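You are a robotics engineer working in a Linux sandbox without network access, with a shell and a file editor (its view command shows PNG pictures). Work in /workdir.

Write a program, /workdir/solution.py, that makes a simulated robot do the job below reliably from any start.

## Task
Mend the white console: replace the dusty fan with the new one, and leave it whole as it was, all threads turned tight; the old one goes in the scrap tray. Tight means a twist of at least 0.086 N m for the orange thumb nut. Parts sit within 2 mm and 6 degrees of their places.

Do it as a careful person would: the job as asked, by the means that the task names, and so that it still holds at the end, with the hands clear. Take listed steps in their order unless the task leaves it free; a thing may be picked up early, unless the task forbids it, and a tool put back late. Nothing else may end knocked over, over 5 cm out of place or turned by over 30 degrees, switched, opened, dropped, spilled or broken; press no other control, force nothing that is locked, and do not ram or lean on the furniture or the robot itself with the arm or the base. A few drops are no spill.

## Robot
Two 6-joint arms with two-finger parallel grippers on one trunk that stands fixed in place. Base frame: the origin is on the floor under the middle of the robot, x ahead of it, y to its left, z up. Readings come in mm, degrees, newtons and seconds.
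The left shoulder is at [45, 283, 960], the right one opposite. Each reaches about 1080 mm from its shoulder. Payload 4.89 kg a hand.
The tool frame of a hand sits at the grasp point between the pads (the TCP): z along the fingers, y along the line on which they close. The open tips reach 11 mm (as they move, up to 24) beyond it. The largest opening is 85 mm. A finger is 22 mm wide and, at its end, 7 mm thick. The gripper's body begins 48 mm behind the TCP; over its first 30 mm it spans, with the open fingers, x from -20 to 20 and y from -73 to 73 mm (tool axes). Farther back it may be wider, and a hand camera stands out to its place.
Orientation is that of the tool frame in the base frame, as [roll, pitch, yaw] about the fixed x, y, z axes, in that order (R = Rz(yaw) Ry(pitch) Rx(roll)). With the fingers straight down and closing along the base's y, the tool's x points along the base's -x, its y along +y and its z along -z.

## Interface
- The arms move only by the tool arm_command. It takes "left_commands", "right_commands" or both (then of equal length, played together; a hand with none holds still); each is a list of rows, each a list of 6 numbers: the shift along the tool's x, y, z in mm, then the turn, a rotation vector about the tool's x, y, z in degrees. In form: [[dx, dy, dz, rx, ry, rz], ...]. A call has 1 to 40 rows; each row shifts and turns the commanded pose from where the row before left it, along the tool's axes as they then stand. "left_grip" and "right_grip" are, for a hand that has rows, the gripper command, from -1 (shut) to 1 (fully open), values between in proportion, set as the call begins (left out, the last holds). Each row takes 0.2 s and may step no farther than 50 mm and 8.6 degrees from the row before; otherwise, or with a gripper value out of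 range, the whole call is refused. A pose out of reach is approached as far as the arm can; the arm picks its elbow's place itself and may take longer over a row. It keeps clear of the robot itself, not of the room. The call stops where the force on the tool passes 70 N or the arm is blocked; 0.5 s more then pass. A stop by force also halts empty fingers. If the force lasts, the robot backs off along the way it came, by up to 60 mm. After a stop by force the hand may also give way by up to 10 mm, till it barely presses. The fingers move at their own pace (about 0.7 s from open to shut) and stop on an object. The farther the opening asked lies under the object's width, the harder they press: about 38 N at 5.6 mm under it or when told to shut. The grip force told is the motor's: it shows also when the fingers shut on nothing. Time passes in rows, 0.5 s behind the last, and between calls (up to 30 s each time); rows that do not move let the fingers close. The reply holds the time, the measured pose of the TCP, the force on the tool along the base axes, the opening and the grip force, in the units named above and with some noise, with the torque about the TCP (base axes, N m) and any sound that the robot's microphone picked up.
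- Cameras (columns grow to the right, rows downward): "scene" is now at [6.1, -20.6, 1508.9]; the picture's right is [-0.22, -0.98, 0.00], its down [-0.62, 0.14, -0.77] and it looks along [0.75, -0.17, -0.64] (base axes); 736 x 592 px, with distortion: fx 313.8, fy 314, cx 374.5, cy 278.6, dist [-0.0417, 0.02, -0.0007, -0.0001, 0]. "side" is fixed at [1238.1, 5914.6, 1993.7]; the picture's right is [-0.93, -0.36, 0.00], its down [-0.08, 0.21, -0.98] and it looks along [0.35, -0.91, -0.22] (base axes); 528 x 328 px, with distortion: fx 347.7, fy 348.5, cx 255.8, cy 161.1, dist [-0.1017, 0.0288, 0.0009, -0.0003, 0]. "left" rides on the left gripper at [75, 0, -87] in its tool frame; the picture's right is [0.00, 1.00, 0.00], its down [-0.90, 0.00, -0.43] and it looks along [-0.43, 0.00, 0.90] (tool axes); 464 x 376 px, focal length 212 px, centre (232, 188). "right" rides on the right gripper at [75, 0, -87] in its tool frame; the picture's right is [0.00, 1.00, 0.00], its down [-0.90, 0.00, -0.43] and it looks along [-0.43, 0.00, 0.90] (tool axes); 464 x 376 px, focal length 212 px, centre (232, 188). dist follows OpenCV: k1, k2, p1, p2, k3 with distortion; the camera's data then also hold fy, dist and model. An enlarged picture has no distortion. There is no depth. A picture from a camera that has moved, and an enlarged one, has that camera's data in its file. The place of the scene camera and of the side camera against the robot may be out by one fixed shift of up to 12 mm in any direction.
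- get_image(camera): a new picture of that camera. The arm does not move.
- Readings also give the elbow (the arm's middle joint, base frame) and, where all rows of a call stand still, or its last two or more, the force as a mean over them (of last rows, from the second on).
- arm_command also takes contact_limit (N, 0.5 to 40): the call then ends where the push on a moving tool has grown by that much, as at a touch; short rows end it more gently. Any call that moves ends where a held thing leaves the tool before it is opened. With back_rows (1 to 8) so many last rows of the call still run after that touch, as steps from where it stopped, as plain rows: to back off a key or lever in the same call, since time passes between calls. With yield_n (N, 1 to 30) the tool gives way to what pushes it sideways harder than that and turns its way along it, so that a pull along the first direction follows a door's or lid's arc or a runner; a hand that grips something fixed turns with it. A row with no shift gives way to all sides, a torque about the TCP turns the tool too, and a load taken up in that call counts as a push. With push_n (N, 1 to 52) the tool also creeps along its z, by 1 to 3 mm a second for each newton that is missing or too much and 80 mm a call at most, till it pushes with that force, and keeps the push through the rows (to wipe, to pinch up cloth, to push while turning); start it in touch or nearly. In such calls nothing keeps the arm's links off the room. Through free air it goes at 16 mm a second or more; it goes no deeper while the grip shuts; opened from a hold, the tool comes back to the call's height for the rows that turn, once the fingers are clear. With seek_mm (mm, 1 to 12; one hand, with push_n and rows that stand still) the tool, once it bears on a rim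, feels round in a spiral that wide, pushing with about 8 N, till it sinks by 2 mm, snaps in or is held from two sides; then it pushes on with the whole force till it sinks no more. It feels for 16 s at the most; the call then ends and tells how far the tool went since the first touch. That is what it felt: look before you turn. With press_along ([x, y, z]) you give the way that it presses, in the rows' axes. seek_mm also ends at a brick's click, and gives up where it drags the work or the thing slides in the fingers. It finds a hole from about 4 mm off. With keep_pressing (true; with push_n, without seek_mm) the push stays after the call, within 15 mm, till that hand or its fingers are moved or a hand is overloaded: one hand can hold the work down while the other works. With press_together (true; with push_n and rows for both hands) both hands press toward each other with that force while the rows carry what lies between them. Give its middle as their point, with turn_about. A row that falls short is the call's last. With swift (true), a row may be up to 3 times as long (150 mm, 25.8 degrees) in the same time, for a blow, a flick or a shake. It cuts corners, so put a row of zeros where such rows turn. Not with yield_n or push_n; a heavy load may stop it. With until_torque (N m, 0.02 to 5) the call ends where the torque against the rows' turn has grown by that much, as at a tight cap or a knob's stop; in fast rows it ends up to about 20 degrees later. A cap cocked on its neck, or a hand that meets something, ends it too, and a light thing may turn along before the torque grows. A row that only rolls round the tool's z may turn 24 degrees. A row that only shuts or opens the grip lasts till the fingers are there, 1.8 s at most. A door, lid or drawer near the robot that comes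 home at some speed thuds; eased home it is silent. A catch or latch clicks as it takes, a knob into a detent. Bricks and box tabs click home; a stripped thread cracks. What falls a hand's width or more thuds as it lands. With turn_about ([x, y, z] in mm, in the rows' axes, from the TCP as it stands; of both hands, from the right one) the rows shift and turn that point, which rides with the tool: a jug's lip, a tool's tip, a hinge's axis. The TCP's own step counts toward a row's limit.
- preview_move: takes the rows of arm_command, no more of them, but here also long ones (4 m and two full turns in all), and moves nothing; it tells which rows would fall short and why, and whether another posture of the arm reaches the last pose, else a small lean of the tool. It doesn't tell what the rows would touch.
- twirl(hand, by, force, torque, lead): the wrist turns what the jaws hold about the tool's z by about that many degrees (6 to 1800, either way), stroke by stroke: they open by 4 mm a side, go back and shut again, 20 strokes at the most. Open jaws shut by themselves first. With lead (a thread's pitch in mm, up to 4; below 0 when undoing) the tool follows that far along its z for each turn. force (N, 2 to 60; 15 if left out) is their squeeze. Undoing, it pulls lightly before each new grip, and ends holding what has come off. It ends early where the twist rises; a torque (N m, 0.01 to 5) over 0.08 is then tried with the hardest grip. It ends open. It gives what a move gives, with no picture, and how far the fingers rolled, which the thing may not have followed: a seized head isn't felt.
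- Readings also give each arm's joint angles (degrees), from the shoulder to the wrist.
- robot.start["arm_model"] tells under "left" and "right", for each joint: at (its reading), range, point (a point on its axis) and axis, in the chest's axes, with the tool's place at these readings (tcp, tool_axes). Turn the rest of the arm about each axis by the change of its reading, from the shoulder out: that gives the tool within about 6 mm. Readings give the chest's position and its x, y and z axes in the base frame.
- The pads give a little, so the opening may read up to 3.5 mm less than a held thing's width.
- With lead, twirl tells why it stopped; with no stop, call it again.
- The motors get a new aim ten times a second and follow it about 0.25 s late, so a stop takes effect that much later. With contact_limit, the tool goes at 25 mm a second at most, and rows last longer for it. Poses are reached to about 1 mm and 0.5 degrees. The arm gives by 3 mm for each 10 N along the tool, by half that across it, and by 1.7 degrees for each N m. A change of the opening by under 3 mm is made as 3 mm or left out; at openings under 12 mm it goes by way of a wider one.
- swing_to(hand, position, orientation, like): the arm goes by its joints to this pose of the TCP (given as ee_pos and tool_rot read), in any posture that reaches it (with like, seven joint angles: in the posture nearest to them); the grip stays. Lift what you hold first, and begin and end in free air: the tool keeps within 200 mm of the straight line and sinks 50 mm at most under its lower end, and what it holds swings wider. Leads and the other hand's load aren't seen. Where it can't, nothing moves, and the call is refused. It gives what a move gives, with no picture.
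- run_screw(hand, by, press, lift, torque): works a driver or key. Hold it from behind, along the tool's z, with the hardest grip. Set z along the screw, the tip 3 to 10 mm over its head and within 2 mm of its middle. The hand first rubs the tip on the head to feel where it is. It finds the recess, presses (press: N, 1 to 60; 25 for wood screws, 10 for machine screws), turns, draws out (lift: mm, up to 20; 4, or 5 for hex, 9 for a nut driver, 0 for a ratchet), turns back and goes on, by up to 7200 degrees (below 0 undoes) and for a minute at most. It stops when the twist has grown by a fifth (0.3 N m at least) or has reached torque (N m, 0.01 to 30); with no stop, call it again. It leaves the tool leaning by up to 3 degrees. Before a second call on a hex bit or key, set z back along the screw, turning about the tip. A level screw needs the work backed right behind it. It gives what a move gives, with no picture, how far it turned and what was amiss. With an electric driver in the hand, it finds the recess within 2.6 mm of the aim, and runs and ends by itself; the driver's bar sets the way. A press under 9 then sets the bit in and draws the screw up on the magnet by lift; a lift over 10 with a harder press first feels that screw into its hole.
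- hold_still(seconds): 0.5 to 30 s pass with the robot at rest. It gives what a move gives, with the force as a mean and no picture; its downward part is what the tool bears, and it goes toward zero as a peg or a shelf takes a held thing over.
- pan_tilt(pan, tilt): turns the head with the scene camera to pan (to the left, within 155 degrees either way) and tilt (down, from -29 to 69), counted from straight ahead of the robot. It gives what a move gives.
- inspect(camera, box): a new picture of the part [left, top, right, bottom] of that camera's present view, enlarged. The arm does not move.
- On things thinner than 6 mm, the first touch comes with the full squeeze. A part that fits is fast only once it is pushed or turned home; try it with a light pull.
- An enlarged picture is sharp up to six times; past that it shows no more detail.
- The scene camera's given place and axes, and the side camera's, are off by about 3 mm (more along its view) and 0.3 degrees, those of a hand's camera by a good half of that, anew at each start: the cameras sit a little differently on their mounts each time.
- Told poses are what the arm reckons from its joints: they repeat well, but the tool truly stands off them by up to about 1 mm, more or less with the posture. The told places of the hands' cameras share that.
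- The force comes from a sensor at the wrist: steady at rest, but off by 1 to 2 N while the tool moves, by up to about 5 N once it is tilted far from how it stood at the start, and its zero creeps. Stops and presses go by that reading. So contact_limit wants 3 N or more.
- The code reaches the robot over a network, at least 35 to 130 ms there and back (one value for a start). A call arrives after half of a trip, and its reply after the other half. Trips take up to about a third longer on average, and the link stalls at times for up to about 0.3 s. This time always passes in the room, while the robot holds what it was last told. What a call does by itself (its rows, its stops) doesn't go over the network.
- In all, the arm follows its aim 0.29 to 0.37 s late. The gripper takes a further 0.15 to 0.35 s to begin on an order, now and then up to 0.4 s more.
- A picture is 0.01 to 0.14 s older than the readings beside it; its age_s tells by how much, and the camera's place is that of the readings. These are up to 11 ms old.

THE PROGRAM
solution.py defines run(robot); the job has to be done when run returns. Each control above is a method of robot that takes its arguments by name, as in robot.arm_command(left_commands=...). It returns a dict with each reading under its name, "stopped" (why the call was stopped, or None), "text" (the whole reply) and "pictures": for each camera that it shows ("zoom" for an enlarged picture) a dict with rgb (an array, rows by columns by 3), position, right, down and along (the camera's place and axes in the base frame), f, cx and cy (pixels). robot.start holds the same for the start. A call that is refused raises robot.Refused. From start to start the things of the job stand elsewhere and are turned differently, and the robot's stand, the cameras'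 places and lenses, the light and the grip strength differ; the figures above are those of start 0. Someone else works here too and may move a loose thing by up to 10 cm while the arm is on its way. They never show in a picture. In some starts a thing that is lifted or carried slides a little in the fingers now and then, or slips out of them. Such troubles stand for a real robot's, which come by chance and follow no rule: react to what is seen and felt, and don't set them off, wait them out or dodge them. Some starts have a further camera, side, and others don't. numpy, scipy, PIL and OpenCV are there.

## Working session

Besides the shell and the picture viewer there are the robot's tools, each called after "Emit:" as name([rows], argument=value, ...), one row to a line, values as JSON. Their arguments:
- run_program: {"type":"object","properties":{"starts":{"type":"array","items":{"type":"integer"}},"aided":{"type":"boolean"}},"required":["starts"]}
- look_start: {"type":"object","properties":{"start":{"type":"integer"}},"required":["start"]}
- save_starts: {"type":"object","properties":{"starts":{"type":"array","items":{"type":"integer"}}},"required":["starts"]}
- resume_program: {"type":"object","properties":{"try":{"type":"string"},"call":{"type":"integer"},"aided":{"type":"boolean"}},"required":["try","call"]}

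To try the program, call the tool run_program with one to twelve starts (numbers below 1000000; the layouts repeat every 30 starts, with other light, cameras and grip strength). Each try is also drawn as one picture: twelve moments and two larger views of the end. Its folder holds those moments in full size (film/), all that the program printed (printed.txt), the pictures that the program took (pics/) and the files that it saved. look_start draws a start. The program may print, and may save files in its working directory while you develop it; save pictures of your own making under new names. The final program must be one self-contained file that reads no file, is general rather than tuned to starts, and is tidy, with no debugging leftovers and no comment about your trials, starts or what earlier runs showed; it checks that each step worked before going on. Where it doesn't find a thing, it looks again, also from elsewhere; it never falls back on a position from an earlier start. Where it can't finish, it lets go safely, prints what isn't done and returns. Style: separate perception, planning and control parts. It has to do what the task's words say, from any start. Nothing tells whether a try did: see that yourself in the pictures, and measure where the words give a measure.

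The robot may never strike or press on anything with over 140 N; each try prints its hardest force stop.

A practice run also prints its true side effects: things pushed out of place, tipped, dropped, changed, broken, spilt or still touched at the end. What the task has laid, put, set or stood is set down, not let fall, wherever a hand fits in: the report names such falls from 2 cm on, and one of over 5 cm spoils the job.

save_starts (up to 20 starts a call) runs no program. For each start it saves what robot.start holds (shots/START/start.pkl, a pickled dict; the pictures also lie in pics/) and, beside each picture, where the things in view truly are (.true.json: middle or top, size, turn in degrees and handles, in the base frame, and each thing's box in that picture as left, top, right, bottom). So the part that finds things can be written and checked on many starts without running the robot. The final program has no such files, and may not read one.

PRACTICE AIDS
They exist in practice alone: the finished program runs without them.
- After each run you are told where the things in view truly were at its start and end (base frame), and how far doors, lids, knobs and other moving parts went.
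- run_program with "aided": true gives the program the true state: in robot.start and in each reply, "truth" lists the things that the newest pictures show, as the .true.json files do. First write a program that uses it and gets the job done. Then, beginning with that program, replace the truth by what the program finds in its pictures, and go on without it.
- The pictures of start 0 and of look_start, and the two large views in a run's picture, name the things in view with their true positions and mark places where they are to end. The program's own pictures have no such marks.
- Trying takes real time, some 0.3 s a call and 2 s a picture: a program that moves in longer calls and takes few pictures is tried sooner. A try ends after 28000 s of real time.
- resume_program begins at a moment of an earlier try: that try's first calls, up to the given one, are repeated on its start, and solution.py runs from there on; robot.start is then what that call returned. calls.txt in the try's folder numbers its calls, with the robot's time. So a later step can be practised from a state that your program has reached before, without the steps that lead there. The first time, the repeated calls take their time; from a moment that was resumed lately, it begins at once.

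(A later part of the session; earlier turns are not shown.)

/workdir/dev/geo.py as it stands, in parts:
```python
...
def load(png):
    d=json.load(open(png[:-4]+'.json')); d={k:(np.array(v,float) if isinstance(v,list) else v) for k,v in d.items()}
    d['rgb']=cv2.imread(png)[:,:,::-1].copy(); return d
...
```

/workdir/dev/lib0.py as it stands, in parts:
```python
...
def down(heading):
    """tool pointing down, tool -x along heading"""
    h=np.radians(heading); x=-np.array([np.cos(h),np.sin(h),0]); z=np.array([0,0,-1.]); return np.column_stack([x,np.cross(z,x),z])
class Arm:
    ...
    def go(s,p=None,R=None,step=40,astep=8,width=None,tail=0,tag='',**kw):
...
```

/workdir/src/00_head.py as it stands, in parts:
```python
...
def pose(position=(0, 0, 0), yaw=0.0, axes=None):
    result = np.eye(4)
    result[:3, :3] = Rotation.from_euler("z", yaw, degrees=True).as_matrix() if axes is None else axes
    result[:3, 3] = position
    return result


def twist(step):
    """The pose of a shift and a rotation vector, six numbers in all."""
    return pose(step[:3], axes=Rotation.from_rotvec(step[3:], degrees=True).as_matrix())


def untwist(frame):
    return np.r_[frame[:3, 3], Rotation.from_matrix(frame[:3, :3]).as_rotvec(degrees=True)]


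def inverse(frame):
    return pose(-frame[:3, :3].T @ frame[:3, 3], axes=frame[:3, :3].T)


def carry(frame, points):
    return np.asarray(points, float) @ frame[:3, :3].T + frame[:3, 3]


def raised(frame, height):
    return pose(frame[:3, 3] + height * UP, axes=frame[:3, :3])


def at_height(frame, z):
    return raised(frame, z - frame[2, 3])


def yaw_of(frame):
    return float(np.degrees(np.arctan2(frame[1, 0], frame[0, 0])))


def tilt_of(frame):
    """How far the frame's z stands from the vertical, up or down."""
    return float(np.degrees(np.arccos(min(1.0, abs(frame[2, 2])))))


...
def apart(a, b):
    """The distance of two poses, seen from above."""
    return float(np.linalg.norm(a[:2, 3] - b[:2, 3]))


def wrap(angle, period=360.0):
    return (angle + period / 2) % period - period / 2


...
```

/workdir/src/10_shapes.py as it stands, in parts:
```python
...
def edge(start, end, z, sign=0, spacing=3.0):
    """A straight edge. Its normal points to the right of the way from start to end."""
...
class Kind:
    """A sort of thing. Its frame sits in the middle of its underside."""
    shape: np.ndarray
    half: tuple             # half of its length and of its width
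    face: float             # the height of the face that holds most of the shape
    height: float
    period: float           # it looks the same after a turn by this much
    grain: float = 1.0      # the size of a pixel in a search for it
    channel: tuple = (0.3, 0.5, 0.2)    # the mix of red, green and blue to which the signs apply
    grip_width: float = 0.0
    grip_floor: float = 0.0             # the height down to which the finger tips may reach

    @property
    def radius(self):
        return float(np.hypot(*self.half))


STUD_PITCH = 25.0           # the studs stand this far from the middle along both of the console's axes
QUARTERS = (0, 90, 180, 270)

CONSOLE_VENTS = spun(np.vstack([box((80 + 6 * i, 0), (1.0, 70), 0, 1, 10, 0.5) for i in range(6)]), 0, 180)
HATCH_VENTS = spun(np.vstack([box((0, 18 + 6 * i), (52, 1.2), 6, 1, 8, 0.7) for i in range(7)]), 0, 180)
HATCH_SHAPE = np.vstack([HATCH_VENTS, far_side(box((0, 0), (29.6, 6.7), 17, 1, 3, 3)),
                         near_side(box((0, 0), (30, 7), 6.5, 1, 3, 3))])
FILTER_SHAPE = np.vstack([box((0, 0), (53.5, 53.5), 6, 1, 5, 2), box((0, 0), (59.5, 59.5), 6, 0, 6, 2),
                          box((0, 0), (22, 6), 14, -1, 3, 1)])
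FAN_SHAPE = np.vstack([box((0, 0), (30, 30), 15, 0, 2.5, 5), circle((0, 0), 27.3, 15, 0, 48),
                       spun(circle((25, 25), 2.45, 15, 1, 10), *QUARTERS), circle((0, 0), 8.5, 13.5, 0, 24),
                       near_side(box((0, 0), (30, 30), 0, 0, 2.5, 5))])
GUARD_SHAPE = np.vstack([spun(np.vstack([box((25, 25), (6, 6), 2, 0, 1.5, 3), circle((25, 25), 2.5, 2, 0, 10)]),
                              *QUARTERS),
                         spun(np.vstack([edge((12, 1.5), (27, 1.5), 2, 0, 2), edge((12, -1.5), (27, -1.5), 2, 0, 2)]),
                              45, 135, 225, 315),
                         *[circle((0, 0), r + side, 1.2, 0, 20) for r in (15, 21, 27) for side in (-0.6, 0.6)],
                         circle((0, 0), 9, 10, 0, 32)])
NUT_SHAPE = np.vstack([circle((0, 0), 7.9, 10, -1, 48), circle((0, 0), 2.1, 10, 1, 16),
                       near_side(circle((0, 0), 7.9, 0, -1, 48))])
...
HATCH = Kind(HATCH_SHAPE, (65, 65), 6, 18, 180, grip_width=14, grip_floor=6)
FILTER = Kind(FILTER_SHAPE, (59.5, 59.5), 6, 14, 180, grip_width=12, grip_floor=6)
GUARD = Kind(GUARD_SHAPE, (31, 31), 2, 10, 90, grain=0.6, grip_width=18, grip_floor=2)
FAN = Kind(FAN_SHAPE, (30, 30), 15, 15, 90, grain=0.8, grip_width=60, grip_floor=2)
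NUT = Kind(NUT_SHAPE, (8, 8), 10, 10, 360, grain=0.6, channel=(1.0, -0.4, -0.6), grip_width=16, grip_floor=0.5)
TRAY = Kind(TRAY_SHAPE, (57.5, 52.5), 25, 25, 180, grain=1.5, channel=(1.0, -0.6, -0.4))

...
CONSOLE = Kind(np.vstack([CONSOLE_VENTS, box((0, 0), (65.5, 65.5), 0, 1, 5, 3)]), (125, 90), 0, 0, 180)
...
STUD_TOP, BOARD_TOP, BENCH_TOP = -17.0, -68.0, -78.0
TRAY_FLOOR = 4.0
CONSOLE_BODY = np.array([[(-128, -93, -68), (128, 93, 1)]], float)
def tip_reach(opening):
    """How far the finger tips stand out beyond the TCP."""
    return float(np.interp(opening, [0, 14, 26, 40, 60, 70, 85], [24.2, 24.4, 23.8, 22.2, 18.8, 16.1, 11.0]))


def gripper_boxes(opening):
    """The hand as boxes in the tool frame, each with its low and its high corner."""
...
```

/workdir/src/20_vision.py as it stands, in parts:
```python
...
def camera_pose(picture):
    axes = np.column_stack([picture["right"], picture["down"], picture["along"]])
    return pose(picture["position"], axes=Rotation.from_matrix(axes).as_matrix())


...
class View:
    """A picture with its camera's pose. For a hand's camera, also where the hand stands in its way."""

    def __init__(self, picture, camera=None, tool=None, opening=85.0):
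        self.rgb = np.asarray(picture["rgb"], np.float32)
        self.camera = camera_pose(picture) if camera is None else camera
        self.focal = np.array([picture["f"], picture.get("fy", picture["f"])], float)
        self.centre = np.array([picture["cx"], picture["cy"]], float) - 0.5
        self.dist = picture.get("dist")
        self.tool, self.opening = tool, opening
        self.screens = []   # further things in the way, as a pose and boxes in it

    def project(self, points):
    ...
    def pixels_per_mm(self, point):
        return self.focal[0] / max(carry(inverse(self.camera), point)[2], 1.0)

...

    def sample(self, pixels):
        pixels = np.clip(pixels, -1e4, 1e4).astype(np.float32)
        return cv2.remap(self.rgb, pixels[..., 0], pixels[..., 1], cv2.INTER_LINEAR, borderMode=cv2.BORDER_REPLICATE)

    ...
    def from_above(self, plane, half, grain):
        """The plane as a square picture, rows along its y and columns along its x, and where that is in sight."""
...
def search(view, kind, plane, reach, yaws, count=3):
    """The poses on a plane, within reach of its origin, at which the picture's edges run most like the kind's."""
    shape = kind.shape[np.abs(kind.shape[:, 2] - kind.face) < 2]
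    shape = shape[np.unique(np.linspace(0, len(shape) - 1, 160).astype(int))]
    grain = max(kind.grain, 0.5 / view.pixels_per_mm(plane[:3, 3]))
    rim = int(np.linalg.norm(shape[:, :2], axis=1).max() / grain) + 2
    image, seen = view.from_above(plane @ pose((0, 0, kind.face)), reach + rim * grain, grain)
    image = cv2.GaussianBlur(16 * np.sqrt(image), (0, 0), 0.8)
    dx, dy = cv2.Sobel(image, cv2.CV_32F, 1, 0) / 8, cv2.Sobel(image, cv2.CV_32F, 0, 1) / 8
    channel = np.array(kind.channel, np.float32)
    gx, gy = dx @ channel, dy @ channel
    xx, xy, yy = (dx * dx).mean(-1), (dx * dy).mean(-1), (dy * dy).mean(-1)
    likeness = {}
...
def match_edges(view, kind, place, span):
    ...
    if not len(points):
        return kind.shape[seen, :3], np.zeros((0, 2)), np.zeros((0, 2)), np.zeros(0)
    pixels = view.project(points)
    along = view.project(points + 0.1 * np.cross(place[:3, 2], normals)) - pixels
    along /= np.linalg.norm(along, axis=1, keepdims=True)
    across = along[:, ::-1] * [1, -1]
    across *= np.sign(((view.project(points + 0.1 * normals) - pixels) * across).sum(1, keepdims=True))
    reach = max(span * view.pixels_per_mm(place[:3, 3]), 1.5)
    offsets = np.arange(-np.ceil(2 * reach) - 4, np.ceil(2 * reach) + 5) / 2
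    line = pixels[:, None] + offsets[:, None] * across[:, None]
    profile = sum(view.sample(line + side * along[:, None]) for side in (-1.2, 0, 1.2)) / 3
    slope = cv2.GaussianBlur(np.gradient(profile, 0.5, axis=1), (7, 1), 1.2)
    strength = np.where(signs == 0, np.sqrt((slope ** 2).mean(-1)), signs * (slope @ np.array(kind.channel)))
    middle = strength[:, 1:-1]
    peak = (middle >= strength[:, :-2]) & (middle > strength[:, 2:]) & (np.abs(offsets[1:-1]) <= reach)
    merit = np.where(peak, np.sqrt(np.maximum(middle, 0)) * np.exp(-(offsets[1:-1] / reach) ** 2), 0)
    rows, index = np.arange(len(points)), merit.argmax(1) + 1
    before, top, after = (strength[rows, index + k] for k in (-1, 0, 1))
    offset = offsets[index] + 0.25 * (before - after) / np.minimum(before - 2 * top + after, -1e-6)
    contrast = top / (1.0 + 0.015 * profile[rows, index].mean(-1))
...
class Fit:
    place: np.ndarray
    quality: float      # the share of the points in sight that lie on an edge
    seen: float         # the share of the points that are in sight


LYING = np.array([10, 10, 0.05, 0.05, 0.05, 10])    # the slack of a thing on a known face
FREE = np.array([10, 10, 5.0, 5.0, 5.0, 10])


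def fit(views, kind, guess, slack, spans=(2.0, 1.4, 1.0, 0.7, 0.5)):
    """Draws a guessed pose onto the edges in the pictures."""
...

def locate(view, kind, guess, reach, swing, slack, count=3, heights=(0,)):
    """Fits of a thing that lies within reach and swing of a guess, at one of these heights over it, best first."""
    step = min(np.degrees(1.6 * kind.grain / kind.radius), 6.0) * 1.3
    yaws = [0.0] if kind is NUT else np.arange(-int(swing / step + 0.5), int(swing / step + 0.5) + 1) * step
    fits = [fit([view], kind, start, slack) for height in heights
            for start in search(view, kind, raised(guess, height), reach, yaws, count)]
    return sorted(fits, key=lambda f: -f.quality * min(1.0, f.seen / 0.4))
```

View /workdir/dev/t.png

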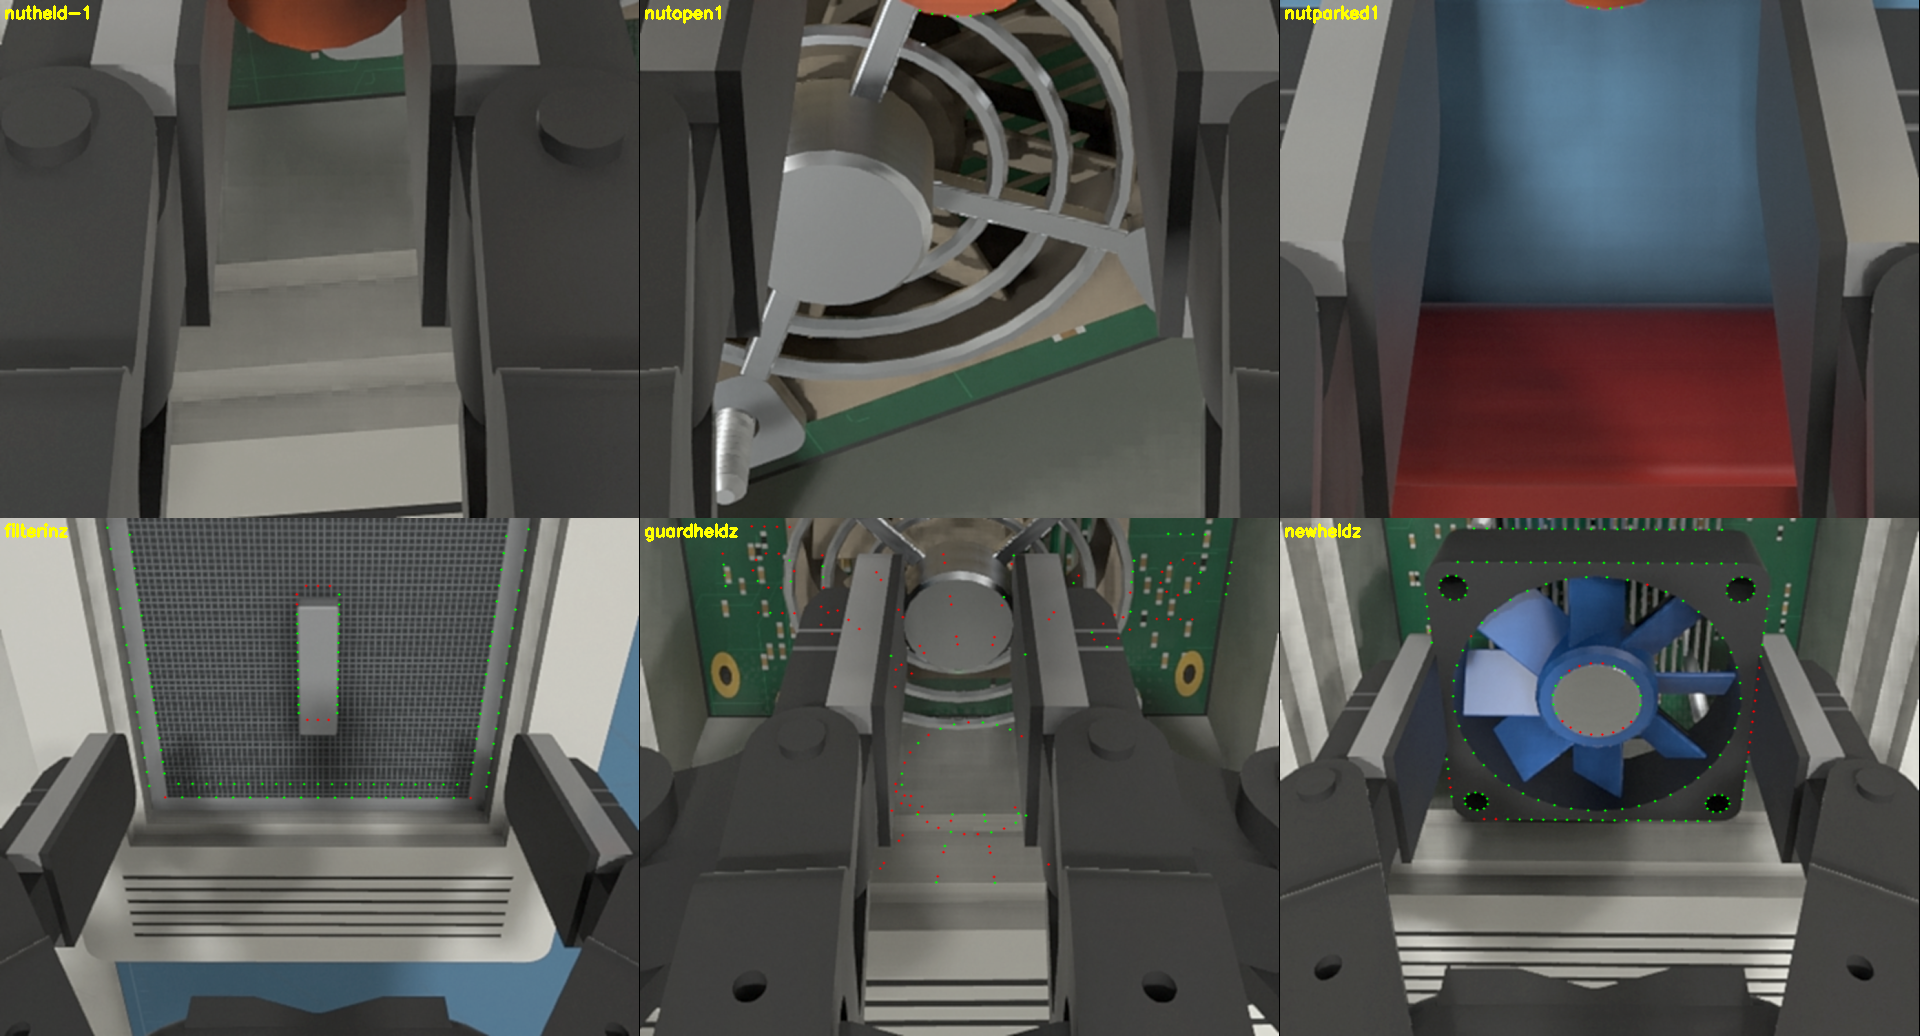

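```bash
cd /workdir && python3 - <<'EOF'
s=open('src/10_shapes.py').read()
s=s.replace('''    grain: float = 1.0      # the size of a pixel in a search for it
''','''    grain: float = 1.0      # the size of a pixel in a search for it
    blur: float = 0.0       # texture finer than this is no edge
''')
s=s.replace('''    grip_floor: float = 0.0             # the height down to which the finger tips may reach
''','''    grip_floor: float = 0.0             # the height down to which the finger tips may reach
    round_grip: bool = False
    good: float = 0.7                   # the least quality of a true fit
''')
s=s.replace('''FILTER = Kind(FILTER_SHAPE, (59.5, 59.5), 6, 14, 180, grip_width=12, grip_floor=6)
GUARD = Kind(GUARD_SHAPE, (31, 31), 2, 10, 90, grain=0.6, grip_width=18, grip_floor=2)
FAN = Kind(FAN_SHAPE, (30, 30), 15, 15, 90, grain=0.8, grip_width=60, grip_floor=2)
NUT = Kind(NUT_SHAPE, (8, 8), 10, 10, 360, grain=0.6, channel=(1.0, -0.4, -0.6), grip_width=16, grip_floor=0.5)
''','''FILTER = Kind(FILTER_SHAPE, (59.5, 59.5), 6, 14, 180, blur=0.7, grip_width=12, grip_floor=6, good=0.55)
GUARD = Kind(GUARD_SHAPE, (31, 31), 2, 10, 90, grain=0.6, grip_width=18, grip_floor=2.5, round_grip=True, good=0.5)
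FAN = Kind(FAN_SHAPE, (30, 30), 15, 15, 90, grain=0.8, grip_width=60, grip_floor=3, good=0.55)
NUT = Kind(NUT_SHAPE, (8, 8), 10, 10, 1, grain=0.6, channel=(1.0, -0.4, -0.6), grip_width=16, grip_floor=0.3,
           round_grip=True, good=0.45)
''')
s=s.replace('''        return float(np.hypot(*self.half))
''','''        return float(np.hypot(*self.half))

    @property
    def body(self):
        """A box round the thing, with its low and its high corner."""
        return np.array([[(-self.half[0], -self.half[1], 0), (*self.half, self.face)]], float)

    @property
    def corners(self):
        return np.array(list(product(*zip(*self.body[0]))))
''')
open('src/10_shapes.py','w').write(s)

s=open('src/20_vision.py').read()
s=s.replace('''    def __init__(self, picture, camera=None, tool=None, opening=85.0):
        self.rgb = np.asarray(picture["rgb"], np.float32)
''','''    def __init__(self, picture, camera=None, tool=None, opening=85.0, balance=1.0):
        self.rgb = (np.asarray(picture["rgb"]) * balance).astype(np.float32)
''')
s=s.replace('''    def sample(self, pixels):''','''    def box_round(self, points):
        """A part of the picture that holds the points, of the picture's own shape and a sixth of its size at least."""
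        size = np.array(self.rgb.shape[1::-1])
        pixels = np.clip(self.project(points), 0, size)
        half = size / 2 * np.clip((np.ptp(pixels, axis=0) / size).max(), 1 / 6, 1)
        middle = np.clip((pixels.min(0) + pixels.max(0)) / 2, half, size - half)
        return [int(value) for value in np.r_[middle - half, middle + half]]

    def sample(self, pixels):''')
s=s.replace('''    offsets = np.arange(-np.ceil(2 * reach) - 4, np.ceil(2 * reach) + 5) / 2
''','''    sigma = max(1.2, 2 * kind.blur * view.pixels_per_mm(place[:3, 3]))
    offsets = np.arange(-np.ceil(2 * reach + 3 * sigma), np.ceil(2 * reach + 3 * sigma) + 1) / 2
''')
s=s.replace('''cv2.GaussianBlur(np.gradient(profile, 0.5, axis=1), (7, 1), 1.2)''','''cv2.GaussianBlur(np.gradient(profile, 0.5, axis=1), (2 * int(2.5 * sigma) + 1, 1), sigma) * sigma / 1.2''')
s=s[:s.index('def locate(')]+'''def locate(view, kind, guesses, reach, swing, slack, count=3):
    """Fits of a thing that lies within reach and swing of one of the guessed poses, best first."""
    step = min(np.degrees(2 * max(kind.grain, reach / 150) / kind.radius), 8.0)
    steps = int(min(swing, kind.period / 2) / step + 0.5)
    fits = [fit([view], kind, start, slack) for guess in guesses
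            for start in search(view, kind, guess, reach, np.arange(-steps, steps + 1) * step, count)]
    return sorted(fits, key=lambda f: -f.merit)
'''
s=s.replace('''    grain = max(kind.grain, 0.5 / view.pixels_per_mm(plane[:3, 3]))''','''    grain = max(kind.grain, reach / 200)''')
s=s.replace('''    seen: float         # the share of the points that are in sight
''','''    seen: float         # the share of the points that are in sight

    @property
    def merit(self):
        return self.quality * min(1.0, self.seen / 0.25)
''')
open('src/20_vision.py','w').write(s)
EOF
cat > src/30_spot.py <<'EOF'
# ======================================================================================================
# Perception: finding things from afar
# ======================================================================================================

def console_pattern(half, grain, yaw):
    """How bright the closed console and the mat round it are in red, seen from above, and where that holds."""
    steps = np.arange(-round(half / grain), round(half / grain) + 1) * grain
    points = carry(pose(yaw=-yaw), np.stack([*np.meshgrid(steps, steps), np.zeros((len(steps),) * 2)], -1))
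    u, v = np.abs(points[..., 0]), np.abs(points[..., 1])
    pattern = np.select([(u < 32) & (v < 8), (u < 52) & (v > 15) & (v < 57), (u > 77) & (u < 113) & (v < 70),
                         (u < 125) & (v < 90)], [0.2, 0.65, 0.7, 1.0], 0.55)
    return cv2.GaussianBlur(pattern.astype(np.float32), (0, 0), 0.8), ((u < 135) & (v < 100)).astype(np.float32)


def spot_console(view, plane, reach, grain=4.0):
    """How much (up to 1) the likeliest place within reach of a plane's origin looks like the console, and its pose."""
    half = CONSOLE.radius + 15
    image, seen = view.from_above(plane, reach + half, grain)
    red, seen = cv2.GaussianBlur(image[..., 0] / 255, (0, 0), 0.8) * seen, seen.astype(np.float32)
    best = (0.0, plane)
    for yaw in range(0, 180, 3):
        pattern, mask = console_pattern(half, grain, yaw)
        area, a, aa, b, bb, ab = (cv2.matchTemplate(first, second * mask, cv2.TM_CCORR) for first, second in (
            (seen, 1), (red, 1), (red * red, 1), (seen, pattern), (seen, pattern * pattern), (red, pattern)))
        area = np.maximum(area, 1)
        spread = (aa - a * a / area + 1e-3 * area) * (bb - b * b / area + 1e-3 * area)
        score = (ab - a * b / area) / np.sqrt(np.maximum(spread, 1e-6)) * np.minimum(area / mask.sum() / 0.8, 1)
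        row, column = np.unravel_index(score.argmax(), score.shape)
        if score[row, column] > best[0]:
            x, y = (np.array([column, row]) - (len(score) - 1) / 2) * grain
            best = (float(score[row, column]), plane @ pose((x, y, 0), yaw))
    return best


def white_balance(view, console):
    """The gains of red, green and blue that make the console's top a light grey."""
    return 205 / np.percentile(view.colours(carry(console, box((0, 0), (72, 80), 0)[:, :3])), 70, axis=0)


def tint(colours):
    """Colours without their brightness."""
    return colours / (colours.sum(-1, keepdims=True) + 15)


def is_blue(colours):
    return tint(colours)[..., 2] - tint(colours)[..., 0] > 0.12


def is_brown(colours):
    return (tint(colours)[..., 0] - tint(colours)[..., 2] > 0.03) & (tint(colours)[..., 0] < 0.48)


def is_orange(colours):
    red, green, blue = np.moveaxis(tint(colours), -1, 0)
    return (red > 0.46) & (green - blue > 0.06)


def is_red(colours):
    return (tint(colours)[..., 0] > 0.46) & ~is_orange(colours)


def is_grey(colours):
    return np.ptp(tint(colours), axis=-1) < 0.08


@dataclass(eq=False)
class Part:
    """One thing of the job."""
    name: str
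    kind: Kind
    colour: object          # a test that the colours at the marks pass
    marks: np.ndarray
    seat: np.ndarray = None     # its pose in the console
    rim: float = 0.0            # the height over the seat at which it meets what guides it
    place: np.ndarray = None    # where it was last seen or laid
    seated: bool = False

    def has_colour(self, view, place):
        colours = view.colours(carry(place, self.marks[:, :3]))
        return len(colours) > 0 and self.colour(colours).mean() > 0.5

    def best_of(self, view, fits):
        """The first of the fits that is good and has the right colour, or None."""
        return next((f for f in fits if f.merit >= self.kind.good and self.has_colour(view, f.place)), None)


class Ground:
    """A map, in the console's frame, of where the mat and the bench are seen to be bare."""
    HALF, GRAIN = 640.0, 4.0

    def __init__(self):
        steps = np.arange(-self.HALF, self.HALF + 1, self.GRAIN)
        self.xy = np.stack(np.meshgrid(steps, steps), -1)
        self.bare = {level: np.zeros(self.xy.shape[:2], bool) for level in (BOARD_TOP, BENCH_TOP)}

    def plain(self, view, console, level):
        """The colours at a level, and where they are near, in sight and without an edge."""
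        image, seen = view.from_above(raised(console, level), self.HALF, self.GRAIN / 2)
        image = cv2.GaussianBlur(image, (0, 0), 1.2)
        slope = np.hypot(*np.gradient(16 * np.sqrt(image), axis=(0, 1))).max(-1)
        near = np.linalg.norm(carry(inverse(console), view.camera[:3, 3])[:2] - self.xy, axis=-1) < 400
        return image[::2, ::2], cv2.erode((seen & (slope < 3)).astype(np.uint8), np.ones((2, 2)))[::2, ::2] * near

    def add(self, view, console):
        view.screens = [(console, CONSOLE_BODY)]
        colours, plain = self.plain(view, console, BOARD_TOP)
        mat = cv2.morphologyEx(plain * is_blue(colours), cv2.MORPH_OPEN, np.ones((5, 5)))
        colours, plain = self.plain(view, console, BENCH_TOP)
        pale = plain * is_grey(colours) * (colours.mean(-1) > 110) * (self.xy[..., 1] < CONSOLE.half[1] + 30)
        _, patches = cv2.connectedComponents(cv2.morphologyEx(pale, cv2.MORPH_OPEN, np.ones((5, 5))))
        beside_mat = np.bincount(patches[cv2.dilate(mat, np.ones((13, 13))) > 0], minlength=patches.max() + 1)
        self.bare[BOARD_TOP] |= mat > 0
        self.bare[BENCH_TOP] |= (patches > 0) & (beside_mat[patches] > 20)
        view.screens = []


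EOF
cat > src/40_plan.py <<'EOF'
# ======================================================================================================
# Planning
# ======================================================================================================

DOWN = pose(axes=np.diag([-1.0, 1.0, -1.0]))    # the tool over a frame: fingers down, closing along its y
TRAVEL = 50.0           # the TCP's height over the console's top on its way from place to place
OVERVIEW = 160.0        # the same for pictures of the whole mat
WIDE_OPEN = 85.0
WRIST_STOP = 168.0      # the last joint is used up to this far either way
THREAD_PITCH = 0.7


class Reach:
    """What an arm reaches with the fingers about straight down."""
    LINKS, WRIST, SIDE_STEP, HAND = 817.0, 100.0, 134.0, 242.0

    def __init__(self, start, side):
        self.foot = np.array(start["chest position"]) + np.array(start["arm_model"][side]["point"][0])

    def outward(self, frame):
        way = (frame[:3, 3] - self.foot) * [1, 1, 0]
        return way / np.linalg.norm(way)

    def spare(self, tool):
        """How much farther out the hand could go."""
        wrist = carry(tool, (0, 0, -self.HAND)) - self.foot
        level = np.sqrt(max(self.LINKS ** 2 - wrist[2] ** 2, 0))
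        return float(np.hypot(level + self.WRIST, self.SIDE_STEP) - np.linalg.norm(wrist[:2]))

    def drawn_in(self, tool, spare=8.0):
        """The pose, brought as much nearer as the arm needs."""
        return pose(self.outward(tool) * min(self.spare(tool) - spare, 0)) @ tool

    def leaned(self, tool, pivot, spare=4.0):
        """The pose, leaned back about a point by as much as the arm needs."""
        axis = np.cross(self.outward(tool), UP)
        for angle in range(25):
            leaning = pose(pivot) @ twist(np.r_[0, 0, 0, axis * angle]) @ pose(-pivot) @ tool
            if self.spare(leaning) >= spare:
                return leaning
        return None


def opening_for(kind):
    return kind.grip_width + 11


def grasp_of(kind):
    """The tool's pose in the frame of the thing that it holds."""
    return pose((0, 0, kind.grip_floor + 1 + tip_reach(kind.grip_width))) @ DOWN


def outline(kind, place):
    """Points on the upper edges of a thing."""
    return carry(place, box((0, 0), kind.half, kind.face, spacing=4)[:, :3])


def clearance(tool, opening, points):
    """How near the hand comes to any of the points."""
    local = carry(inverse(tool), points)[:, None]
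    boxes = gripper_boxes(opening)
    return float(np.linalg.norm(np.maximum(np.maximum(boxes[:, 0] - local, local - boxes[:, 1]), 0), axis=-1).min())


def best_grasp(kind, place, yaw, obstacles):
    """Of the poses that a lying thing could have, the one to take it by: with room for the hand, and near a yaw."""
    if kind is NUT:
        options = [pose(place[:3, 3], yaw + turn) for turn in (0, 45, -45, 90, -90)]
    else:
        options = [place @ pose(yaw=turn) for turn in range(0, 360, kind.period)]
    return max(options, key=lambda option: min(clearance(option @ grasp_of(kind), opening_for(kind), obstacles), 8)
               - abs(wrap(yaw_of(option) - yaw)) / 60)


def parking_spot(ground, console, reach, kind, things, margin):
    """The bare spot nearest to the robot with room for a thing and the hand, away from the other things."""
    half = max(kind.half[0] + margin, 26)
    points = carry(console, np.dstack([ground.xy, np.zeros(ground.xy.shape[:2])]))
    free = np.ones(points.shape[:2], bool)
    for other, place in things:
        room = 22 if other is FAN else 0
        free &= (np.abs(carry(inverse(place), points)[..., :2]) > np.add(other.half, room)).any(-1)
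    obstacles = np.vstack([outline(other, place) for other, place in things])
    options = []
    for level, bare in ground.bare.items():
        fits = cv2.erode((bare & free).astype(np.uint8), np.ones((2 * int(half / ground.GRAIN) + 1,) * 2)) > 0
        costs = np.linalg.norm((points[fits] - reach.foot)[:, :2], axis=1) + (200 if level == BENCH_TOP else 0)
        options += [(cost, *xy, level) for cost, xy in zip(costs, ground.xy[fits])]
    for _, *spot in sorted(options):
        tool = console @ pose(spot) @ grasp_of(kind)
        if (reach.spare(at_height(tool, console[2, 3] + TRAVEL)) > 15
                and clearance(tool, opening_for(kind), obstacles) > 12):
            return console @ pose(spot)
    return None


def parking_plan(ground, console, reach, kinds, things):
    """A spot for each of the kinds, as roomy as can be had, or None."""
    for margin in (20, 14, 10, 6, 4):
        taken = list(things)
        for kind in kinds:
            spot = parking_spot(ground, console, reach, kind, taken, margin)
            if spot is None:
                break
            taken.append((kind, spot))
        else:
            return [spot for _, spot in taken[len(things):]]
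    return None


def pose_in_tray(tray, held, reach, yaw, obstacles):
    """The tool's pose that lays the held fan on the tray's floor, with most room and least lean."""
    options = []
    for x, y, turn in product((0, -7, 7, -14, 14), (0, -6, 6, -12, 12), QUARTERS):
        place = tray @ pose((x, y, TRAY_FLOOR), turn)
        above = reach.leaned(raised(place @ inverse(held), 30), place[:3, 3] + 30 * UP)
        if above is not None:
            tool = raised(above, -30)
            room = min(clearance(tool, FAN.grip_width + 6, obstacles), 5)
            options.append((room - tilt_of(tool) / 2 - np.hypot(x, y) / 20 - abs(wrap(yaw_of(place) - yaw)) / 90, tool))
    return max(options, key=lambda option: option[0])[1] if options else None


def rows_between(start, end):
    """Rows of arm_command that lead straight from one pose to another."""
    shift, turn = end[:3, 3] - start[:3, 3], untwist(inverse(start) @ end)[3:]
    count = int(max(np.linalg.norm(shift) / 48, np.linalg.norm(turn) / 8.4)) + 1
    frames = [pose(shift * k / count) @ start @ twist(np.r_[0, 0, 0, turn * k / count]) for k in range(count + 1)]
    return [untwist(inverse(a) @ b) for a, b in zip(frames, frames[1:])]


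def roll_rows(angle, advance=0.0, step=24.0):
    """Rows that roll the tool about its z, while it goes on along it."""
    count = max(1, int(np.ceil(abs(angle) / step)))
    return [np.array([0, 0, advance, 0, 0, angle]) / count] * count


def spiral(step, rings):
    """Offsets round the origin, nearest first."""
    return [(ring * step * np.cos(angle), ring * step * np.sin(angle), 0) for ring in range(rings + 1)
            for angle in np.linspace(0, 2 * np.pi, max(1, 6 * ring), endpoint=False)]


EOF
cat > src/50_arm.py <<'EOF'
# ======================================================================================================
# Control
# ======================================================================================================

class Mishap(Exception):
    """A step went wrong in a way that another attempt may mend."""


class Unfinished(Exception):
    """The job cannot go on."""


STILL = np.zeros(6)


class Arm:
    """One arm with its gripper and its camera."""

    def __init__(self, robot, side):
        self.robot, self.side = robot, side
        self.reach = Reach(robot.start, side)
        self.note(robot.start)
        self.first_picture = robot.start["pictures"][side]
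        self.mount = inverse(self.tool) @ camera_pose(self.first_picture)
        self.camera_error, self.balance = np.eye(4), 1.0
        self.load = None    # the part in the fingers

    def note(self, reply):
        def reading(name):
            return np.array(reply[f"{self.side}_{name}"], float)

        self.tool = pose(reading("ee_pos"), axes=Rotation.from_euler("xyz", reading("tool_rot"), degrees=True).as_matrix())
        self.lift, self.torque = reading("contact_force")[2], reading("ft_torque")[2]
        self.width, self.wrist = float(reading("width")), reading("joint angles")[-1]
        self.stopped = reply["stopped"]

    def play(self, rows, opening=None, **options):
        """Plays rows and tells whether they ran to their end. Raises Mishap if the part in the fingers is lost."""
        if opening is not None:
            options[f"{self.side}_grip"] = float(np.clip(2 * opening / WIDE_OPEN - 1, -1, 1))
        for first in range(0, len(rows), 40):
            options[f"{self.side}_commands"] = [[float(value) for value in row] for row in rows[first:first + 40]]
            self.note(self.robot.arm_command(**options))
            if self.stopped:
                break
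        if self.load and self.stopped and "left" in self.stopped:
            self.note(self.robot.hold_still(seconds=1.0))
        if self.load and self.width < self.load.kind.grip_width - 5:
            lost, self.load = self.load, None
            lost.place, lost.seated = pose(self.tool[:3, 3], yaw_of(lost.place)), False
            raise Mishap(f"the {lost.name} slipped out of the fingers")
        return not self.stopped

    def move(self, *stops, opening=None):
        """Goes through the poses in free air."""
        stops = [self.tool, *stops]
        rows = [row for start, end in zip(stops, stops[1:]) for row in rows_between(start, end)]
        if not self.play(rows, opening) or np.linalg.norm((self.tool - stops[-1])[:3, 3]) > 6:
            raise Mishap("the arm did not get to where it was sent")

    def travel(self, target, height, opening=None):
        """Goes up to a height, across, and down to the target."""
        height = max(height, target[2, 3])
        above = self.reach.drawn_in(at_height(target, height), 4)
        if self.tool[2, 3] < height - 3 and apart(self.tool, target) > 3:
            self.move(self.reach.drawn_in(at_height(self.tool, height), 4))
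        self.untangle(above)
        self.move(*([above] if apart(self.tool, target) > 3 and height > target[2, 3] else []), target, opening=opening)

    def wrist_at(self, target):
        """The angle that the last joint would have at the target, if it turned the short way."""
        before, after = self.reach.outward(self.tool), self.reach.outward(target)
        swing = np.degrees(np.arctan2(np.cross(before, after)[2], before @ after))
        return self.wrist + swing + wrap(yaw_of(self.tool) - yaw_of(target))

    def untangle(self, target):
        """Rolls the hand on the spot where the turn to the target is long or would pass the wrist's stop."""
        turn = wrap(yaw_of(self.tool) - yaw_of(target))
        if abs(self.wrist_at(target)) > WRIST_STOP + 4:
            turn -= np.copysign(360, self.wrist_at(target))
        if abs(turn) > 100:
            self.roll_to(np.clip(self.wrist + turn, -WRIST_STOP, WRIST_STOP))

    def roll_to(self, wrist):
        self.play(roll_rows(wrist - self.wrist))

    def settle(self, target, tolerance=0.2, tries=5):
        """Works the last tenths of a millimetre and of a degree out of the pose."""
        for _ in range(tries):
            error = untwist(inverse(self.tool) @ target)
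            shifted, turned = np.hypot(*error[:2]) > tolerance, np.abs(error[3:]) > [0.6, 0.6, 0.25]
            if not shifted and not turned.any():
                return
            self.play([0.7 * error * np.r_[1, 1, 0, turned]])

    def feel(self, distance, limit=4.0):
        """Goes down slowly, or up for a distance under 0, and tells whether something stopped the hand."""
        count = int(abs(distance) / 4) + 1
        row = np.r_[self.tool[:3, :3].T @ (-UP * distance / count), 0, 0, 0]
        return not self.play([row] * count, contact_limit=limit)

    def feel_down_to(self, height, limit=4.0):
        return self.feel(self.tool[2, 3] - height, limit)

    def grip(self, part):
        self.play([STILL], opening=0)
        if not -3.5 < self.width - part.kind.grip_width < 2:
            self.play([STILL], opening=opening_for(part.kind))
            raise Mishap(f"the fingers did not get hold of the {part.name}")
        self.load = part

    def release(self, room=8.0):
        part, self.load = self.load, None
        self.play([STILL], opening=part.kind.grip_width + room)

    def view_of(self, picture):
        camera = camera_pose(picture)
        return View(picture, camera @ self.camera_error, camera @ inverse(self.mount), self.width, self.balance)

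    def look(self, points=None):
        """A new picture, enlarged round the points if there are any."""
        if points is None:
            return self.view_of(self.robot.get_image(camera=self.side)["pictures"][self.side])
        box = View(self.first_picture, self.tool @ self.mount @ self.camera_error).box_round(points)
        return self.view_of(self.robot.inspect(camera=self.side, box=box)["pictures"]["zoom"])


EOF
grep -n "left\b.*tool\|leaves\|stopped" runs/011_start18/calls.txt | head; head -c 1500 runs/011_start18/calls.txt; grep -n "torque\|tight\|T \[" runs/010_start0/printed.txt | tail -25 | cut -c1-260
```

```text
1 3.8 s arm_command
2 6.8 s arm_command
3 6.9 s get_image
4 8.8 s arm_command
5 8.9 s get_image
6 11.3 s arm_command
7 11.4 s get_image
8 11.6 s inspect
9 13.2 s arm_command
10 13.4 s get_image
11 16.6 s arm_command
12 16.7 s get_image
13 16.8 s inspect
14 18.5 s arm_command
15 18.6 s get_image
16 20.3 s arm_command
17 22.1 s arm_command
18 24.4 s arm_command
19 25.9 s arm_command
20 27.8 s arm_command
21 29.2 s arm_command
22 30.9 s arm_command
23 33.0 s arm_command
24 34.5 s arm_command
25 35.9 s arm_command
26 37.3 s arm_command
27 38.7 s arm_command
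28 40.0 s arm_command
29 41.6 s arm_command
30 42.7 s arm_command
31 43.7 s arm_command
32 44.7 s arm_command
33 45.7 s arm_command
34 47.1 s arm_command
35 48.1 s arm_command
36 48.3 s get_image
37 48.4 s inspect
38 51.6 s arm_command
39 53.5 s arm_command
40 55.1 s arm_command
41 57.0 s arm_command
42 57.1 s get_image
43 57.3 s inspect
44 60.5 s arm_command
45 60.6 s get_image
46 60.8 s inspect
47 62.9 s arm_command
48 63.9 s arm_command
49 65.9 s arm_command
50 66.9 s arm_command
51 67.1 s get_image
52 67.2 s inspect
53 70.4 s arm_command
54 72.1 s arm_command
55 73.5 s arm_command
56 75.4 s arm_command
57 75.6 s get_image
58 75.7 s inspect
59 79.0 s arm_command
60 79.1 s get_image
61 79.2 s inspect
62 81.0 s arm_command
63 82.8 s arm_command
64 83.8 s arm_command
65 84.8 s arm_command
66 85.8 s arm_command
67 86.8 s arm_command
68 87.9 s arm_command
69 88.0 s inspect
70 92.2 s arm_command
71 96.7 s arm_command
72 100.9 s a1:grip t 357.1 [675.4, -109.6, 819.1] e [0. 0. 0.] [-179.2, -0.6, -123.5] F [0.5, 0.5, -0.2] T [0.26, 0.2, 0.06] w 15.6 37.4  []
```

```bash
cd /workdir && cut -c1-200 runs/011_start18/printed.txt | sed -n 1,200p | grep -v TRUE | awk 'NR<=70' ; grep -h -o "\['[^]]*\]$" runs/*/printed.txt | cut -c1-220 | sort | uniq -c | sort -rn | head -20
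```

```text
left t 3.8 [399.2, 639.8, 1150.3] e [-0.8 -0.2  0.3] [-179.8, 0.1, 180.0] F [-0.2, -0.4, 0.3] T [0.07, -0.04, 0.01] w 85.1 0.2  []
touch 85.1 828.5
touch 70.4 834.2
touch 60.5 836.6
touch 40.3 840.1
touch 26.4 841.7
touch 14.4 842.3
nudge  [[0.5, 0.2], [0.3, -0.4], [-0.5, 0.5], [0.5, -0.1], [0.5, -0.1]]
hatch down t 53.5 [305.3, -80.0, 771.7] e [ 0.3  0.  11.7] [179.9, 0.1, 90.1] F [-0.3, -0.1, -0.6] T [0.0, -0.05, 0.03] w 14.1 32.9 stopped in row 6 (right hand): []
nudge  [[0.1, -0.1]]
filter down t 72.1 [444.3, -80.3, 771.6] e [-0.7 -0.3 11.6] [179.9, -0.1, 90.1] F [0.8, 0.2, 1.4] T [-0.08, 0.05, 0.03] w 12.0 32.7 stopped in row 5 (right hand): []
nudge  [[0.1, -0.6], [-0.7, 0.0], [0.4, 0.2], [0.3, 0.1], [0.3, 0.1]]
undo t 92.2 [399.9, -505.0, 819.1] e [0. 0. 0.] [179.8, 0.0, -48.3] F [0.2, 1.0, 3.4] T [-0.05, 0.14, 0.0] w 14.7 33.0  []
undo t 118.6 [400.0, -505.3, 818.5] e [0. 0. 0.] [-180.0, 0.0, -48.7] F [0.8, 0.3, 0.0] T [-0.07, 0.09, -0.02] w 16.0 19.5  []
undo t 144.4 [400.4, -505.2, 819.0] e [0. 0. 0.] [-180.0, -0.1, -48.2] F [0.4, -0.5, 3.0] T [0.06, 0.01, 0.0] w 15.2 32.7  []
pull t 146.0 [400.5, -505.1, 828.0] e [ 0.1  0.1 -1. ] [179.9, -0.1, -48.3] F [0.0, -0.1, -0.2] T [0.01, -0.01, -0.03] w 15.2 32.5  []
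nut down t 154.6 [576.6, -210.8, 774.0] e [ 1.6 -0.8  9. ] [180.0, -0.4, 89.6] F [0.3, -0.2, 1.3] T [0.0, -0.03, 0.01] w 15.2 32.8 stopped in row 6 (right hand): []
nudge  [[-0.1, 0.3], [0.2, 0.1]]
undo t 169.5 [449.7, -554.8, 819.1] e [0. 0. 0.] [179.9, -0.1, -50.0] F [-0.9, -0.1, 1.2] T [0.15, -0.12, 0.0] w 14.7 32.9  []
undo t 195.1 [449.8, -554.5, 819.6] e [0. 0. 0.] [-180.0, -0.1, -49.9] F [-0.4, -0.6, 2.8] T [0.06, -0.02, -0.01] w 16.0 18.6  []
undo t 221.9 [450.1, -554.8, 818.3] e [0. 0. 0.] [-180.0, 0.0, -49.9] F [0.2, 0.0, -0.3] T [0.0, 0.0, 0.0] w 14.7 32.4  []
pull t 223.5 [449.9, -554.9, 829.0] e [-0.2 -0.1  0.7] [-180.0, 0.0, -49.9] F [0.0, -0.5, -0.4] T [0.08, 0.01, -0.02] w 14.7 32.7  []
nut down t 232.1 [535.3, -209.7, 774.2] e [0.3 0.3 9.2] [-179.9, 0.0, 90.1] F [0.5, -0.2, 0.8] T [0.04, 0.04, 0.02] w 14.7 32.7 stopped in row 5 (right hand): []
nudge  [[0.4, -0.2], [-0.3, 0.1], [0.1, -0.1]]
guard grip t 244.7 [425.0, -529.9, 819.1] e [0. 0. 0.] [179.7, 0.2, 90.0] F [0.2, -0.3, 0.5] T [0.04, 0.03, 0.01] w 17.6 32.8  []
guard up t 246.3 [424.8, -529.8, 834.7] e [-0.2  0.2 -0.3] [179.7, 0.2, 90.0] F [0.1, -0.4, -0.2] T [0.06, 0.01, -0.01] w 17.6 32.7  []
guard down t 251.6 [435.8, -215.0, 778.3] e [ 0.8  0.  13.3] [179.9, 0.1, 90.0] F [0.0, -0.2, 1.1] T [0.03, 0.01, 0.01] w 17.6 32.7 stopped in row 4 (right hand): []
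fan approach t 260.6 [425.6, -529.8, 798.2] e [ 0.6  0.2 -0.8] [-179.9, -0.1, 90.0] F [0.3, 0.0, 0.3] T [0.0, 0.05, 0.0] w 70.4 0.1  []
nudge  [[-0.6, -0.2], [-0.4, -0.2], [0.2, 0.5], [0.3, -0.6], [0.0, 0.7]]
fan grip t 267.0 [425.0, -530.7, 799.3] e [0. 0. 0.] [-179.9, -0.1, 90.0] F [0.0, -0.3, 0.0] T [0.02, -0.03, -0.01] w 60.0 32.8  []
fan up t 269.2 [425.1, -529.7, 824.5] e [ 0.1  0.3 -0.5] [-179.9, -0.1, 90.0] F [0.1, -0.5, -0.7] T [0.09, 0.02, -0.01] w 60.0 32.7  []
      1 ['new fan', 'fan hatch', 'scrap', 'yellow small plug', 'blue flat plug', 'purple small plug', 'scrap tray', 'red flat plug', 'yellow lead', 'blue lead', 'purple lead', 'green small plug', 'lead mat', 'red lead', 'white c
      1 ['new fan', 'dust filter', 'fan hatch', 'scrap', 'white console', 'console work board', 'scrap tray', 'yellow small plug', 'blue flat plug', 'purple small plug', 'red flat plug', 'yellow lead', 'blue lead', 'purple lead'
      1 ['fingers rolled: 1156.0', 'strokes: 8', 'stopped: the twist at the wrist rose to the torque asked for']
      1 ['fingers rolled: -750.0', 'strokes: 5']
      1 ['fingers rolled: -720.0', 'strokes: 5']
      1 ['fingers rolled: -540.0', 'strokes: 4', 'stopped: it has come off its thread and is still held']
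      1 ['fingers rolled: -180.0', 'strokes: 2']
```

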